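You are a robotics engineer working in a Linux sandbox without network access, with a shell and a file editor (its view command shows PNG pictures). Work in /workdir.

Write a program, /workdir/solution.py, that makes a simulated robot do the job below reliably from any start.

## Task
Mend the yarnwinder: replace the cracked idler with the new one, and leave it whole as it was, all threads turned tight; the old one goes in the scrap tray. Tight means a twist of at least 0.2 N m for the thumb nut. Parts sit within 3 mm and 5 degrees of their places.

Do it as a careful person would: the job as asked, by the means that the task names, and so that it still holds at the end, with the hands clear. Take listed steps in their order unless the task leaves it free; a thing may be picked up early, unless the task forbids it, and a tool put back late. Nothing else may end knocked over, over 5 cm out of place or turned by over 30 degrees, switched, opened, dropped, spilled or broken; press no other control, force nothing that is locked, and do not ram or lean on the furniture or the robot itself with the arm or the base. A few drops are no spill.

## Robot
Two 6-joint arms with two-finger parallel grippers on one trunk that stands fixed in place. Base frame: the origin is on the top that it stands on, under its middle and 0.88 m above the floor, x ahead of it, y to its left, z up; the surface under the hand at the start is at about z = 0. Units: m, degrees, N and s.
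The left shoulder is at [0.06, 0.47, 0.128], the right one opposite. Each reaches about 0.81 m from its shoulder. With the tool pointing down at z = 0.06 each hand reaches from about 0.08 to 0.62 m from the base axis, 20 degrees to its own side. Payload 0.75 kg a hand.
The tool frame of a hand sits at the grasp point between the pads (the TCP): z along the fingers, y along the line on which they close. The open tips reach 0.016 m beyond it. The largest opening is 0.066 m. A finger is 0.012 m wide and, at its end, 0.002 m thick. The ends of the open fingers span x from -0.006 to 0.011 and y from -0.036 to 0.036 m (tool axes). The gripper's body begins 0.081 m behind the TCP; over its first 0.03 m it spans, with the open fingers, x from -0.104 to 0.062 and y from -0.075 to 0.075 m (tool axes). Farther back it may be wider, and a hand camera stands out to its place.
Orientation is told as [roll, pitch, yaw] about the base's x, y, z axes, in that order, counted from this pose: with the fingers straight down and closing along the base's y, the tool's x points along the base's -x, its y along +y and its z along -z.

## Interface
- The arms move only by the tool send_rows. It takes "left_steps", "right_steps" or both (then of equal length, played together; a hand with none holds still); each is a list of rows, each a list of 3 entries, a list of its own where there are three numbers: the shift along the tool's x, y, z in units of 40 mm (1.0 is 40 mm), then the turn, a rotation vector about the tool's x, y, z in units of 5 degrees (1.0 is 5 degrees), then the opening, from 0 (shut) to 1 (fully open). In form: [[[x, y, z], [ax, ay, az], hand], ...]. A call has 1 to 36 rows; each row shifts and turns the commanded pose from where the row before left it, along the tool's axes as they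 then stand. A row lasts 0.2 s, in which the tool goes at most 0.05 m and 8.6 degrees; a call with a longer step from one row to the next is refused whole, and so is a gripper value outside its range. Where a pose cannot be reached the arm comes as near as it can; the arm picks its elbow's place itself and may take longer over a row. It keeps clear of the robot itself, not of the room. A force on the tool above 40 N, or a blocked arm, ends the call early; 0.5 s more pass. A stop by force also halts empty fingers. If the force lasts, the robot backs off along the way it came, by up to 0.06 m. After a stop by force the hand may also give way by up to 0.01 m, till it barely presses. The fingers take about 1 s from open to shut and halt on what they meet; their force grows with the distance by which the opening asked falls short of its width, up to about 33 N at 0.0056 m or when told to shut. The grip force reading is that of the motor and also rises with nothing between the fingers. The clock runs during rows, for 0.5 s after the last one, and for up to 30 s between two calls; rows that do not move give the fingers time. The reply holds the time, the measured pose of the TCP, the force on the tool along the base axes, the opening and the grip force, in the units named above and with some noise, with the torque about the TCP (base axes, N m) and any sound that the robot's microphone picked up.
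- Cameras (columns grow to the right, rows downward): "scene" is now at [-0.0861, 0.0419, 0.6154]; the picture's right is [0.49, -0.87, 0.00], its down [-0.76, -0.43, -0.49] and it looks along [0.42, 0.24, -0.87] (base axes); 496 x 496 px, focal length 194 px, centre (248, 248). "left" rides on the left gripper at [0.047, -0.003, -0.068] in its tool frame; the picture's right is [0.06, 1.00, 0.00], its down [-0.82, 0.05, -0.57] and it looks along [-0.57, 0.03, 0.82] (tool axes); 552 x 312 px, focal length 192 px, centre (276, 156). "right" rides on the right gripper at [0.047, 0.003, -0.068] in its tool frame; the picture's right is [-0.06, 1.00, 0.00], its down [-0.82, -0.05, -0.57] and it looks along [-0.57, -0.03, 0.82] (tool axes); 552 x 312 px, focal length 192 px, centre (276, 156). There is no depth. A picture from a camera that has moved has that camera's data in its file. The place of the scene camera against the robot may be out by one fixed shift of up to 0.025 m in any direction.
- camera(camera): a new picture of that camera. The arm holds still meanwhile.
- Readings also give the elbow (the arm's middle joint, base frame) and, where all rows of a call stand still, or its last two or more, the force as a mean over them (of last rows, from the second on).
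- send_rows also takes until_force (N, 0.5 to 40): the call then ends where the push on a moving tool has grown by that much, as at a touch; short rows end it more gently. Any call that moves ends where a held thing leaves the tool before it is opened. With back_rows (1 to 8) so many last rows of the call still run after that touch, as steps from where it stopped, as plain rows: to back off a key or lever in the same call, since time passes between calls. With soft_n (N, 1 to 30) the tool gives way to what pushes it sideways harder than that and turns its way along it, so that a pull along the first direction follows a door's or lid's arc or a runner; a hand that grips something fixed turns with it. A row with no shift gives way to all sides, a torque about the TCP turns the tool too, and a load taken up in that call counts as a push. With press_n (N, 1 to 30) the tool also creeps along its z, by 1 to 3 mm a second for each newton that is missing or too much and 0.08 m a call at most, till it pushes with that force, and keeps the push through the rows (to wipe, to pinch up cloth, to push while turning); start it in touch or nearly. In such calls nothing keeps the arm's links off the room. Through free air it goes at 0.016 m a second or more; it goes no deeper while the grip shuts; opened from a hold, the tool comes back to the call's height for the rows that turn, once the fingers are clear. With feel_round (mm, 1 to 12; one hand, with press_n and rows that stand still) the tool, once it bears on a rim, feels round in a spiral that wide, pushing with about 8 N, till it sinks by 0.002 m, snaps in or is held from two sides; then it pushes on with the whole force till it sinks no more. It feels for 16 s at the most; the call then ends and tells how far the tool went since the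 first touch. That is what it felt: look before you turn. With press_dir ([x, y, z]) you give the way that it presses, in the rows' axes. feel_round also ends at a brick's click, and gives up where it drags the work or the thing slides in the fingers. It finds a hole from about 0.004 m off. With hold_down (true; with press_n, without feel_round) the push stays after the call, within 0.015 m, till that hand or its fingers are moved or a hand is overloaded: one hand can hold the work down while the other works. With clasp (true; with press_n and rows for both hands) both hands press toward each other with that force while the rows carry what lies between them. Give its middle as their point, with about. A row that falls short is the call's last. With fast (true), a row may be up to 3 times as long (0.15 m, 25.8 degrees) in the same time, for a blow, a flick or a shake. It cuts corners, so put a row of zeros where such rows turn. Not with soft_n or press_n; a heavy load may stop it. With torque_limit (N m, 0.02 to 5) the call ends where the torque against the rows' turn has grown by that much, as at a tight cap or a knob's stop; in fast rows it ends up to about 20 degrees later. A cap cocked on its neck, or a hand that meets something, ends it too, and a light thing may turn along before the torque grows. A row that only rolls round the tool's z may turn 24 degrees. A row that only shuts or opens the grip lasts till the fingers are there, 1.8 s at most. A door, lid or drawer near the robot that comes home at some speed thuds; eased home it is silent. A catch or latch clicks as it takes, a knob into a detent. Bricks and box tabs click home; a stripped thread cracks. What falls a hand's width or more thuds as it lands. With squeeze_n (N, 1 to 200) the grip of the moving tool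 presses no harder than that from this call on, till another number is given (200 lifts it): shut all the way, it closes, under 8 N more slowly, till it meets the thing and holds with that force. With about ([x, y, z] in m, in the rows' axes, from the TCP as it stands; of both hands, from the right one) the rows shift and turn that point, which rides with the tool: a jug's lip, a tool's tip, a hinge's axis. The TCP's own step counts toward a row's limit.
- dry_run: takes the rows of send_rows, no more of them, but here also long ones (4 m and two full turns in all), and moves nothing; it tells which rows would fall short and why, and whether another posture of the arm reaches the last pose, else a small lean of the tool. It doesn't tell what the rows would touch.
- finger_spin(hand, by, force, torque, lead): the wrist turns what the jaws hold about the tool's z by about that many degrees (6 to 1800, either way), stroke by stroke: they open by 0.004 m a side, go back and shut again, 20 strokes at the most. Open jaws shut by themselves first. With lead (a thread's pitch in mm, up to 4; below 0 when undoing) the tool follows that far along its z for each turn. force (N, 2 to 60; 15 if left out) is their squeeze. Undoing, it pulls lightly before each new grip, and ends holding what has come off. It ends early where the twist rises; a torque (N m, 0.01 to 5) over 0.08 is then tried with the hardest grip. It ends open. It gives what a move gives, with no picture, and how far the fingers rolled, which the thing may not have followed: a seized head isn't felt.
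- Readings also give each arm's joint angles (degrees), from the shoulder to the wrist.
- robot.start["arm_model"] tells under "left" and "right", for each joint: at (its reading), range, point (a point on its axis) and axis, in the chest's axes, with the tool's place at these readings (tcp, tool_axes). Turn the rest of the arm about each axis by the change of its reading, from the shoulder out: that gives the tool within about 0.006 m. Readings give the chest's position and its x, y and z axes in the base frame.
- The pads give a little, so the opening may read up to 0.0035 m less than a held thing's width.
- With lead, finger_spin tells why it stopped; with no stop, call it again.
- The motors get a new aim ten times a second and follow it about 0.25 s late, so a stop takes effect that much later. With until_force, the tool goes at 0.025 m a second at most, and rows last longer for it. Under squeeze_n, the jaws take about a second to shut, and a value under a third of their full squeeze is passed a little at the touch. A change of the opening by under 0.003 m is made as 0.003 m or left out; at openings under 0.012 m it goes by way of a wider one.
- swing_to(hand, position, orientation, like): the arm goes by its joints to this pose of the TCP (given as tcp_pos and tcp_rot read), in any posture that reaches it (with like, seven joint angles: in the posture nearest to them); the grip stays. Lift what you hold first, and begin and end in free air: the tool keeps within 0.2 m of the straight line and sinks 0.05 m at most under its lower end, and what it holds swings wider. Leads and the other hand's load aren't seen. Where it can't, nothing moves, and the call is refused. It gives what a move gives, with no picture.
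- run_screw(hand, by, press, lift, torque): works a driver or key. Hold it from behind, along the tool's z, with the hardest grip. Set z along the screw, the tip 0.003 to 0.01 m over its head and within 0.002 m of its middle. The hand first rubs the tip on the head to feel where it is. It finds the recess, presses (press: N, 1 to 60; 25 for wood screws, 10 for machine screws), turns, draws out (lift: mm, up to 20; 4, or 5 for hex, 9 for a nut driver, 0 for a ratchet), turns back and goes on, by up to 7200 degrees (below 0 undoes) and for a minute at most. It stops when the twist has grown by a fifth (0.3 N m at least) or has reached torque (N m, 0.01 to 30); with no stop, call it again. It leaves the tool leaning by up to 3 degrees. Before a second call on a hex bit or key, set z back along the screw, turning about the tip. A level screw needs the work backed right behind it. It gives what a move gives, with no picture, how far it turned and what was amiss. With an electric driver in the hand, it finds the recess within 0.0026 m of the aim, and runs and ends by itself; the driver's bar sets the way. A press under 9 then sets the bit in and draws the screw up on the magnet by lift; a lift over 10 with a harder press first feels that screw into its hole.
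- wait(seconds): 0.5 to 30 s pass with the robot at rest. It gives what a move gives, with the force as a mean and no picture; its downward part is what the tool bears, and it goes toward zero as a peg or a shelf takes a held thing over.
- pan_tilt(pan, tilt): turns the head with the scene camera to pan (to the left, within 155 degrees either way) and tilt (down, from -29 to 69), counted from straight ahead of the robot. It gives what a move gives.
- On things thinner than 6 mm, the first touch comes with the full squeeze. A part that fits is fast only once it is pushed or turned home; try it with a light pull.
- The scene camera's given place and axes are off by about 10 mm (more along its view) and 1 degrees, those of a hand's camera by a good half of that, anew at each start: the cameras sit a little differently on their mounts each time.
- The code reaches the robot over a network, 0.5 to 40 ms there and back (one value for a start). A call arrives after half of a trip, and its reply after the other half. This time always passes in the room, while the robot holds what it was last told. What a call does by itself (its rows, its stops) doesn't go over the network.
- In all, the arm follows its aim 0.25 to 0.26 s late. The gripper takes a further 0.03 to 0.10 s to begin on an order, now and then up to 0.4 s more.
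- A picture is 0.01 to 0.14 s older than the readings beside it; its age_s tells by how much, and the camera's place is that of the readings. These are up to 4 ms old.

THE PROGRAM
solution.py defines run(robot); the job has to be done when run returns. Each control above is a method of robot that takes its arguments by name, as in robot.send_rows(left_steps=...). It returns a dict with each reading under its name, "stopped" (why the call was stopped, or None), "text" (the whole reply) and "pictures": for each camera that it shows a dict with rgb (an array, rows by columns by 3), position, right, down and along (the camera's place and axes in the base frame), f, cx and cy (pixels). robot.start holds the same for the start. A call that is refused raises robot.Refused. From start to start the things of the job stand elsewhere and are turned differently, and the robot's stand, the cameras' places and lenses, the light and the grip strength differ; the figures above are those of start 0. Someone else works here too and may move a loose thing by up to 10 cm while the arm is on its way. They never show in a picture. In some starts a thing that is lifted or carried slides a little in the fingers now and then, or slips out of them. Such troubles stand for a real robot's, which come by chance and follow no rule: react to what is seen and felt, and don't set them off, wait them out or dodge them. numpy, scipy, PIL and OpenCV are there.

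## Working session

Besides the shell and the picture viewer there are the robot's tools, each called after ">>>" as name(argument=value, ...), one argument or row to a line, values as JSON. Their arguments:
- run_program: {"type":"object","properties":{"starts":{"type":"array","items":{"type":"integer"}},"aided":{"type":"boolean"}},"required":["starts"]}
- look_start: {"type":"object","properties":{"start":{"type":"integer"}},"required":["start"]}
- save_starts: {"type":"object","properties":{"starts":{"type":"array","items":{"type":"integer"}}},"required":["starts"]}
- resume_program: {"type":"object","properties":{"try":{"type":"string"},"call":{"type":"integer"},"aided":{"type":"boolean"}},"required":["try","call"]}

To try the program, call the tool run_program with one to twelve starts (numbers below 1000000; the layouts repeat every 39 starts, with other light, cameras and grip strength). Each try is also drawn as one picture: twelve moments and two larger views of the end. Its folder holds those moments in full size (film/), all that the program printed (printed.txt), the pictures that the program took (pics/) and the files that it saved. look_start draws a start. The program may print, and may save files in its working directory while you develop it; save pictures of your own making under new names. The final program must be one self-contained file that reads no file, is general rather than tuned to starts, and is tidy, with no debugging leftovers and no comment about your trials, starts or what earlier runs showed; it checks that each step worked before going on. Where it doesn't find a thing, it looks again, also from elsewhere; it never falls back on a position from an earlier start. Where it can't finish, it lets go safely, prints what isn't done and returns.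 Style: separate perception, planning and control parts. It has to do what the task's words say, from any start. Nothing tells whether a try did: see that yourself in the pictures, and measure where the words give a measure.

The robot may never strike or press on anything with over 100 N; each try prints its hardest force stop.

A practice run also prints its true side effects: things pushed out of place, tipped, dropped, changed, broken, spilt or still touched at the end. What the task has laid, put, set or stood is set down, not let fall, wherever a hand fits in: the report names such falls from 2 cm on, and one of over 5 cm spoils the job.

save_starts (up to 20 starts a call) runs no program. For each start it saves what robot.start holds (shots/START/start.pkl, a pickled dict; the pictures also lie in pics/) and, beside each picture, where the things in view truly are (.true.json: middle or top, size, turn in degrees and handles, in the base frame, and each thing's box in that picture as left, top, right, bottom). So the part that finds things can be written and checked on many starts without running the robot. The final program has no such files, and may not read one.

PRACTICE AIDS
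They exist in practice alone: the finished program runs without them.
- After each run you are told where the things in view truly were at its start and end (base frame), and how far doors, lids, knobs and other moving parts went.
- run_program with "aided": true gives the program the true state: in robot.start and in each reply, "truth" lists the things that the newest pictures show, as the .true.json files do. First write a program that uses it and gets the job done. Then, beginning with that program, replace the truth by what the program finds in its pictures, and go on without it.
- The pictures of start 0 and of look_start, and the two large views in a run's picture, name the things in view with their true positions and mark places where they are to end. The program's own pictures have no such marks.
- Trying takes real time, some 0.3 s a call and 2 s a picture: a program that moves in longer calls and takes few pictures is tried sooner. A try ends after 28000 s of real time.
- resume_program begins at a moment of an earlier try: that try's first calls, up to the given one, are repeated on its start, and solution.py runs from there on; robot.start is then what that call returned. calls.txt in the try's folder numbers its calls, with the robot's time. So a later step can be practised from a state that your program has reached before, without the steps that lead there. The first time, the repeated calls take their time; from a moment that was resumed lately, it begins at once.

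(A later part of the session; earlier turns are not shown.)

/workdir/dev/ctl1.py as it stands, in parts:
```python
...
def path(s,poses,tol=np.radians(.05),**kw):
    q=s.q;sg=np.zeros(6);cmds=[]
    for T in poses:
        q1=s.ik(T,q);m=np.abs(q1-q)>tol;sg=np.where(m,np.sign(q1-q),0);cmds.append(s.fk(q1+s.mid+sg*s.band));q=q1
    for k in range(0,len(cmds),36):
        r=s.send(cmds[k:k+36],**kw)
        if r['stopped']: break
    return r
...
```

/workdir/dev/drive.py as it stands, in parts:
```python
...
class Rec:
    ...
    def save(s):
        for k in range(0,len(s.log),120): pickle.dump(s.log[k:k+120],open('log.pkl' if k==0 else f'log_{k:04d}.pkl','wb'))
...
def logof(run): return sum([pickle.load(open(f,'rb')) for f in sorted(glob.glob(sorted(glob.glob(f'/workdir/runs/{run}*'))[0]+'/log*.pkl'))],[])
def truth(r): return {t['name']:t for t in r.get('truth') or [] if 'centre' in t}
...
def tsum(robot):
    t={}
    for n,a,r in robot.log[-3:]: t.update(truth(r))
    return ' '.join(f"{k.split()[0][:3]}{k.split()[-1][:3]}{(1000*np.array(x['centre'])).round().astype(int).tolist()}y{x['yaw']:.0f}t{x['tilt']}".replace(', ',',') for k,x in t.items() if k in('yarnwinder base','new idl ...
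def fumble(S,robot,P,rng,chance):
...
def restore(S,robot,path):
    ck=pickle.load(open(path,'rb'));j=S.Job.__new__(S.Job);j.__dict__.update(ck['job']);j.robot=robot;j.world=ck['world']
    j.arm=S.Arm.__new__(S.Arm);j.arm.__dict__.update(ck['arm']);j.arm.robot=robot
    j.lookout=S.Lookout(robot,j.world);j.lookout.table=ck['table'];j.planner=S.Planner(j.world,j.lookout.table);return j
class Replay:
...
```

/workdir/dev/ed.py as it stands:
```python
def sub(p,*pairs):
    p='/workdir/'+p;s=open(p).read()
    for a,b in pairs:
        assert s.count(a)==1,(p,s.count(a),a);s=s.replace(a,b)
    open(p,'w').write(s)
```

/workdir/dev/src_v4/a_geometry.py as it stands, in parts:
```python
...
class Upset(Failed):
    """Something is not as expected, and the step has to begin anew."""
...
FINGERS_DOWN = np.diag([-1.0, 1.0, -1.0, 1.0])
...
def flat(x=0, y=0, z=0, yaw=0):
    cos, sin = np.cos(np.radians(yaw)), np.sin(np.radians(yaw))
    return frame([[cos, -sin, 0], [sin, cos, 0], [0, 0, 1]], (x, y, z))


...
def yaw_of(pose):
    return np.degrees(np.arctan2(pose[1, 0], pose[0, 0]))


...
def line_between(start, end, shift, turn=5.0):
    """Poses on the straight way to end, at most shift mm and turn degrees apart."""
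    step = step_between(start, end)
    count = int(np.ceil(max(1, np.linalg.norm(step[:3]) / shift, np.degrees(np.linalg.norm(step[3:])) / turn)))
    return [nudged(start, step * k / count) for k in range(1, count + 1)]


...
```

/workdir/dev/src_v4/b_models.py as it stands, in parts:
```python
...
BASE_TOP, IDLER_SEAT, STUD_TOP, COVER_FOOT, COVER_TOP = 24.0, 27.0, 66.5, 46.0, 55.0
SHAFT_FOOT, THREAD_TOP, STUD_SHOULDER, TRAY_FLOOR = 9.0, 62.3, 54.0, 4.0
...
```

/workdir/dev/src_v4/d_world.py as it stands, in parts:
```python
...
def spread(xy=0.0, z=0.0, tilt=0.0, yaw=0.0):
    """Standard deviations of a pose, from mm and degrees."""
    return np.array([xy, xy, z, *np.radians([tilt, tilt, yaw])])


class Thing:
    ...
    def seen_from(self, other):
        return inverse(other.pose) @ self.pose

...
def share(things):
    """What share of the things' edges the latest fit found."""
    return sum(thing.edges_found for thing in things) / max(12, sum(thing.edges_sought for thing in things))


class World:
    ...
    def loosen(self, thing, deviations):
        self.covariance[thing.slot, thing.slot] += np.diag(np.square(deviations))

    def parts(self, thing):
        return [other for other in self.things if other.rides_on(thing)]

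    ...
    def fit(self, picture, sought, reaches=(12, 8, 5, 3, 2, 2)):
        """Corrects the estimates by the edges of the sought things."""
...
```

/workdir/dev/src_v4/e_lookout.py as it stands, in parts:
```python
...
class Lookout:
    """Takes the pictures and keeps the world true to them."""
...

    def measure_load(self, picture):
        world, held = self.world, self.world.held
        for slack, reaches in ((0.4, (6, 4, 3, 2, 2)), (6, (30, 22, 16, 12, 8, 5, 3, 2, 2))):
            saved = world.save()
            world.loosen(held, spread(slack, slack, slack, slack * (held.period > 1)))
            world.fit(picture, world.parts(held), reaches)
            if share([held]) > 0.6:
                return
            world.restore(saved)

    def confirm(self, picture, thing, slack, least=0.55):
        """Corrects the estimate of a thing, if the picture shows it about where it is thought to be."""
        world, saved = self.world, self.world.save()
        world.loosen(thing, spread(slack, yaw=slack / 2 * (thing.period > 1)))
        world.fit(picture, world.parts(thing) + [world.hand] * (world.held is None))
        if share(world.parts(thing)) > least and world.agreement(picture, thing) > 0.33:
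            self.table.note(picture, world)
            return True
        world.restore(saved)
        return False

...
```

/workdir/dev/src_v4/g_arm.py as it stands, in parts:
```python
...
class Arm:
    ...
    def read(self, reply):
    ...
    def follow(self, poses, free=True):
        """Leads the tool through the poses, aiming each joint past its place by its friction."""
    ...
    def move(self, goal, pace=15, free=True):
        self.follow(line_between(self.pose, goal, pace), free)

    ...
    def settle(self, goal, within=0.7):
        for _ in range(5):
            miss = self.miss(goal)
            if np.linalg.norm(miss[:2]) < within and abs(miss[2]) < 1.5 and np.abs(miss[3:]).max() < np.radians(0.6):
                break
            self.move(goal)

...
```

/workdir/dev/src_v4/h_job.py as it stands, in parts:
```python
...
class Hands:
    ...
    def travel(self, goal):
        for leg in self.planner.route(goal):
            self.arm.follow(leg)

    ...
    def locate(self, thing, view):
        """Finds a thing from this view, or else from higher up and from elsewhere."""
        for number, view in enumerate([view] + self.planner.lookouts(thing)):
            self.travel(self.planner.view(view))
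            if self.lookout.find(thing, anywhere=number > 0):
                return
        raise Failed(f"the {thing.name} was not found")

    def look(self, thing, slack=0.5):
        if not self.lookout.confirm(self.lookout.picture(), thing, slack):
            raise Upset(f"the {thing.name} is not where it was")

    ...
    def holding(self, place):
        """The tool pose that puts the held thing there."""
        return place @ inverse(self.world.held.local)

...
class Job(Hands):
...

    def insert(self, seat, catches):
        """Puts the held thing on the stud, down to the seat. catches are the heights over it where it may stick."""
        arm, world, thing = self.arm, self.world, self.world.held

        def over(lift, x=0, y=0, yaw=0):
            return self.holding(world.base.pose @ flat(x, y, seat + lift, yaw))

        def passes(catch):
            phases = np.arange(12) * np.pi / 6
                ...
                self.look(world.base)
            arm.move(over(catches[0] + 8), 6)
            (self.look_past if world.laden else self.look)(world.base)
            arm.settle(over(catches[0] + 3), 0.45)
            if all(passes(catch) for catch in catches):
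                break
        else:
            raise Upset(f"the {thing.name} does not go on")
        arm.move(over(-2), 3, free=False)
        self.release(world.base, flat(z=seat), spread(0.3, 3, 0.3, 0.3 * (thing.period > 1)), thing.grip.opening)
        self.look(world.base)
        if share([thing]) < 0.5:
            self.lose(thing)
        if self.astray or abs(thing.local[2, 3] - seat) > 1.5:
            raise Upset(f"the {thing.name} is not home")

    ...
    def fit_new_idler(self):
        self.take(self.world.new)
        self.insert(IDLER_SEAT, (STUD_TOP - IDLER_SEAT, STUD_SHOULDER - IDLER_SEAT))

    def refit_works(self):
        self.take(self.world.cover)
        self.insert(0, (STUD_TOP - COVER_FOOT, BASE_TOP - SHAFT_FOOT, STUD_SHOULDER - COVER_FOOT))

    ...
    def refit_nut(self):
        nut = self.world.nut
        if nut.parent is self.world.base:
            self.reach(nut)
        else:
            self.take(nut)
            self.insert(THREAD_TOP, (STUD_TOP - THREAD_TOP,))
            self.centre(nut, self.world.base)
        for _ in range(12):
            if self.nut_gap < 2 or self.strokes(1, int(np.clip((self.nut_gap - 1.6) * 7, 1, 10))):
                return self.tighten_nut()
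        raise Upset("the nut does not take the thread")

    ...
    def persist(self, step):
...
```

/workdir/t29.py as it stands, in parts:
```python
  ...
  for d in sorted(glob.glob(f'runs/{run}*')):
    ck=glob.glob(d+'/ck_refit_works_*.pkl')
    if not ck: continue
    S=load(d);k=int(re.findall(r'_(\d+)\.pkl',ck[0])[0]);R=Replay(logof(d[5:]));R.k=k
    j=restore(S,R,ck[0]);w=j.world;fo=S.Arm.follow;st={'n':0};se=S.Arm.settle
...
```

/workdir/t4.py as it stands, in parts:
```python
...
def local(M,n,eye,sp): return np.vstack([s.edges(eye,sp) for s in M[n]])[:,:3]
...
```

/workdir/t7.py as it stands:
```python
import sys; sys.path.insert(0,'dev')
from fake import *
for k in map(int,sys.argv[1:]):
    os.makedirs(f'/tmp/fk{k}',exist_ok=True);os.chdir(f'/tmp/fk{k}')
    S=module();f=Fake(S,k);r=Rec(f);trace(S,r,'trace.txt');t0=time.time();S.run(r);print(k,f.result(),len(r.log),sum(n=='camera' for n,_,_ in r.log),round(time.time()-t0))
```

```bash
cd /workdir; python3 - <<'E'
import sys;sys.path.insert(0,'dev')
from ed import sub
s=open('src/h_job.py').read()
a=s.index("    def insert(self, seat, catches):");b=s.index("        arm.move(over(-2), 3, free=False)")
s=s[:a]+'''    def insert(self, seat, top, catches):
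        """Puts the held thing on the stud, down to the seat.

        At the height top over the seat it meets the stud, and at each of the catches it may stick.
        """
        arm, world, thing, trim = self.arm, self.world, self.world.held, np.zeros(2)

        def over(lift, x=0, y=0, yaw=0):
            return self.holding(world.base.pose @ flat(*(trim + (x, y)), seat + lift, yaw))

        def off():
            return thing.seen_from(world.base)[:3, 3] - (0, 0, seat)

        def come_to(catch):
            """Down in short steps, each of which makes up for how far the one before went aside."""
            for lift in np.arange(catch + 1, off()[2] - 1.2, 2.5)[::-1]:
                arm.move(over(lift), free=lift > top)
                trim[:] = np.clip(trim - 0.8 * off()[:2], -2.5, 2.5)

        def passes(catch):
            come_to(catch)
            phases = np.arange(12) * np.pi / 6
            circle = np.c_[np.cos(phases), np.sin(phases), world.laden * 2 * np.sin(2 * phases)]
            wiggles = [[over(catch - 6, *way) for way in size * circle] + [over(catch - 6)] for size in (0.8, 1.5, 2.2)]
            for way in [line_between(arm.pose, over(catch - 6), 2)] + wiggles:
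                arm.follow(way, free=False)
                if off()[2] < max(catch - 3.6, 1.7):
                    return True
            return False

        self.locate(world.base, over(max(55, top + 40)))
        for _ in range(4):
            self.travel(over(top + 30))
            if not world.laden:
                self.look(world.base)
            arm.move(over(top + 8), 6)
            (self.look_past if world.laden else self.look)(world.base)
            arm.settle(over(top + 3), 0.45)
            if all(passes(catch) for catch in catches):
                break
            trim[:] = 0
        else:
            raise Upset(f"the {thing.name} does not go on")
'''+s[b:]
open('src/h_job.py','w').write(s)
sub('src/h_job.py',
("        self.insert(IDLER_SEAT, (STUD_TOP - IDLER_SEAT, STUD_SHOULDER - IDLER_SEAT))","        self.insert(IDLER_SEAT, STUD_TOP - IDLER_SEAT, (STUD_TOP - IDLER_SEAT, STUD_SHOULDER - IDLER_SEAT))"),
("        self.insert(0, (STUD_TOP - COVER_FOOT, BASE_TOP - SHAFT_FOOT, STUD_SHOULDER - COVER_FOOT))","        self.insert(0, STUD_TOP - COVER_FOOT, (BASE_TOP - SHAFT_FOOT, STUD_SHOULDER - COVER_FOOT))"),
("            self.insert(THREAD_TOP, (STUD_TOP - THREAD_TOP,))","            self.insert(THREAD_TOP, STUD_TOP - THREAD_TOP, (STUD_TOP - THREAD_TOP,))"))
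sub('src/e_lookout.py',
('''        world, held = self.world, self.world.held
        for slack, reaches in ((0.4, (6, 4, 3, 2, 2)), (6, (30, 22, 16, 12, 8, 5, 3, 2, 2))):
            saved = world.save()
            world.loosen(held, spread(slack, slack, slack, slack * (held.period > 1)))
            world.fit(picture, world.parts(held), reaches)
            if share([held]) > 0.6:
                return
            world.restore(saved)
''','''        """Measures the held thing where it was in the fingers, or where it has slid to if that fits clearly better."""
        world, held, to_beat, best = self.world, self.world.held, 0.6, self.world.save()
        for slack, reaches in ((0.4, (6, 4, 3, 2, 2)), (6, (30, 22, 16, 12, 8, 5, 3, 2, 2))):
            before = world.save()
            world.loosen(held, spread(slack, slack, slack, slack * (held.period > 1)))
            world.loosen(world.crank, spread(yaw=2 * slack * world.laden))
            world.fit(picture, world.parts(held), reaches)
            if share([held]) > to_beat:
                to_beat, best = share([held]) + 0.1, world.save()
            world.restore(before)
        world.restore(best)
'''))
E
cat > t30.py <<'E'
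import sys,re,glob,types;sys.path.insert(0,'dev')
from drive import *
# replays the pictures of a logged refit with the new measure_load
def load(d):
    m=types.ModuleType('sol');sys.modules['sol']=m;exec(compile(open(d+'/src.py').read(),d+'/src.py','exec'),m.__dict__);return m
import textwrap
src=open('src/e_lookout.py').read();a=src.index('    def measure_load');b=src.index('    def confirm')
for d in sys.argv[1:]:
    d='runs/'+d;ck=glob.glob(d+'/ck_refit_works_*.pkl');S=load(d);exec(textwrap.dedent(src[a:b]),S.__dict__)
    k=int(re.findall(r'_(\d+)\.pkl',ck[0])[0]);R=Replay(logof(d[5:]));R.k=k
    j=restore(S,R,ck[0]);w=j.world;old=S.Lookout.measure_load
    def ml(self,pic):
        sv=w.save();t0=time.time();S.measure_load(self,pic);t0=time.time()-t0;v=lambda:np.r_[(S.FINGERS_DOWN@w.cover.local)[:3,3],S.yaw_of(S.FINGERS_DOWN@w.cover.local),np.degrees(np.arccos(-w.cover.local[2,2])),S.yaw_of(w.crank.local)].round(1)
        n=v();w.restore(sv);old(self,pic);t=truth(R.all[R.k][2]);print(R.k,'old',v(),'new',n,'true crank',t['winder crank']['yaw']-t['wheel cover']['yaw'],'tilt',t['wheel cover']['tilt'],round(t0,1))
    S.Lookout.measure_load=ml
    try: j.persist(j.refit_works)
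    except R.End as e: print(e)
E
OMP_NUM_THREADS=1 python3 t30.py 047_start374 048_start207 048_start111
```

```text
288 old [ 11.   -0.1 -61.2   0.5   0.4  -0.1] new [ 11.   -0.1 -61.2   0.5   0.4  -0.1] true crank 7.0 tilt 1 0.2
292 old [ 10.8  -0.1 -61.2   0.4   0.4  -0.1] new [ 10.8  -0.1 -61.2   0.4   0.4  -0.1] true crank 7.0 tilt 1 0.2
296 old [ 10.9  -0.  -61.1   0.5   0.3  -0.1] new [ 10.9  -0.  -61.1   0.5   0.3  -0.1] true crank 7.0 tilt 1 0.2
298 old [ 10.8  -0.1 -61.2   0.5   0.4  -0.1] new [ 10.8  -0.1 -61.2   0.5   0.4  -0.1] true crank 7.0 tilt 1 0.2
315 old [ 11.2   0.1 -60.7   1.3   0.2  -0.1] new [ 14.2  -0.1 -59.7   0.3   4.1  -0.1] true crank 15.0 tilt 4 0.1
317 old [ 11.4   0.2 -60.6   1.4   0.3  -0.1] new [ 14.2   0.  -59.8   0.3   4.   -0.1] true crank 15.0 tilt 4 0.2
329 old [ 11.8  -0.6 -60.3   0.3   2.   -0.1] new [ 11.8  -0.6 -60.3   0.3   2.   -0.1] true crank 12.0 tilt 1 0.2
331 old [ 11.9  -0.7 -60.3   0.3   2.1  -0.1] new [ 11.9  -0.7 -60.3   0.3   2.1  -0.1] true crank 12.0 tilt 1 0.2
344 old [ 12.4  -0.4 -59.7   1.3   2.3  -0.1] new [ 16.3  -0.3 -58.7   0.2   6.6  -0.1] true crank 15.0 tilt 4 0.1
346 old [ 12.8  -0.3 -59.1   1.2   2.7  -0.1] new [ 16.3  -0.2 -58.7   0.2   6.5  -0.1] true crank 15.0 tilt 6 0.2
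Beginning anew, because the cover does not go on.
361 old [ 13.1  -0.8 -59.6   0.2   3.5  -0.1] new [ 13.1  -0.8 -59.6   0.2   3.5  -0.1] true crank 9.0 tilt 1 0.2
366 old [ 13.3  -0.9 -59.5   0.2   3.6  -0.1] new [ 13.3  -0.9 -59.5   0.2   3.6  -0.1] true crank 9.0 tilt 1 0.1
368 old [ 13.3  -0.9 -59.5   0.2   3.6  -0.1] new [ 13.3  -0.9 -59.5   0.2   3.6  -0.1] true crank 9.0 tilt 3 0.2
271 old [ 11.9   0.4 -61.3   0.5   0.3   0.1] new [ 11.9   0.4 -61.3   0.5   0.3   0.1] true crank -1.0 tilt 1 0.2
276 old [ 12.    0.7 -61.3   0.5   0.6   0.1] new [ 12.    0.7 -61.3   0.5   0.6   0.1] true crank -2.0 tilt 0 0.2
281 old [ 12.    0.8 -61.3   0.5   0.7   0.1] new [ 12.    0.8 -61.3   0.5   0.7   0.1] true crank -1.0 tilt 1 0.2
283 old [ 12.    0.7 -61.3   0.4   0.7   0.1] new [ 12.    0.7 -61.3   0.4   0.7   0.1] true crank -1.0 tilt 0 0.2
299 old [ 12.4   0.6 -61.   -0.6   0.9   0.1] new [ 16.2   2.  -59.8   0.4   5.2   0.1] true crank 14.0 tilt 5 0.2
301 old [ 16.1   1.9 -59.9   0.4   5.    0.1] new [ 16.1   1.9 -59.9   0.4   5.    0.1] true crank 14.0 tilt 4 0.2
254 old [ 12.8   0.5 -61.1   0.1   0.5  -0.4] new [ 12.8   0.5 -61.1   0.1   0.5  -0.4] true crank -2.0 tilt 1 0.2
259 old [ 12.8   0.7 -61.1   0.1   0.7  -0.4] new [ 12.8   0.7 -61.1   0.1   0.7  -0.4] true crank -1.0 tilt 1 0.2
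265 old [ 12.7   0.9 -61.2   0.1   0.9  -0.4] new [ 12.7   0.9 -61.2   0.1   0.9  -0.4] true crank -1.0 tilt 0 0.2
267 old [ 12.8   0.9 -61.2   0.    0.9  -0.4] new [ 12.8   0.9 -61.2   0.    0.9  -0.4] true crank -1.0 tilt 1 0.2
283 old [ 17.3   0.5 -59.4   0.3   4.9  -0.4] new [ 17.3   0.5 -59.4   0.3   4.9  -0.4] true crank -12.0 tilt 5 0.2
285 old [ 17.2   0.5 -59.4   0.2   5.   -0.4] new [ 17.2   0.5 -59.4   0.2   5.   -0.4] true crank -12.0 tilt 4 0.2
```

```bash
cd /workdir; python3 - <<'E'
import sys;sys.path.insert(0,'dev')
from ed import sub
sub('src/e_lookout.py',("            world.loosen(world.crank, spread(yaw=2 * slack * world.laden))\n",""))
E
awk 'length>120{print FILENAME": "FNR}' src/*.py; (OMP_NUM_THREADS=1 python3 t7.py 117 118 143 > /tmp/a.txt 2>&1 & OMP_NUM_THREADS=1 python3 t7.py 144 145 151 > /tmp/b.txt 2>&1; wait); cat /tmp/a.txt /tmp/b.txt | cut -c1-200 | tail -30; cp dev/wrapper.py solution.py
```

```text
[436] The nut is tight at a reading of 0.48 N m.
[465] The yarnwinder is mended.
117 nut:base55 cover:base0 old idler:tray4 new idler:base27 tight 0.36 crank 0.0 467 74 52
[11] Beginning anew, because the base is not where it was.
[447] The nut is tight at a reading of 0.47 N m.
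[475] The yarnwinder is mended.
118 nut:base55 cover:base0 old idler:tray4 new idler:base27 tight 0.35 crank 0.0 477 79 50
[11] Beginning anew, because the base is not where it was.
[451] The nut is tight at a reading of 0.48 N m.
[480] The yarnwinder is mended.
143 nut:base55 cover:base0 old idler:tray4 new idler:base27 tight 0.36 crank 0.0 482 79 52
[439] The nut is tight at a reading of 0.48 N m.
[468] The yarnwinder is mended.
144 nut:base55 cover:base0 old idler:tray4 new idler:base27 tight 0.36 crank 0.0 470 74 51
[438] The nut is tight at a reading of 0.47 N m.
[467] The yarnwinder is mended.
145 nut:base55 cover:base0 old idler:tray4 new idler:base27 tight 0.35 crank 0.0 469 74 52
[438] The nut is tight at a reading of 0.48 N m.
[467] The yarnwinder is mended.
151 nut:base55 cover:base0 old idler:tray4 new idler:base27 tight 0.36 crank 0.0 469 74 48
```

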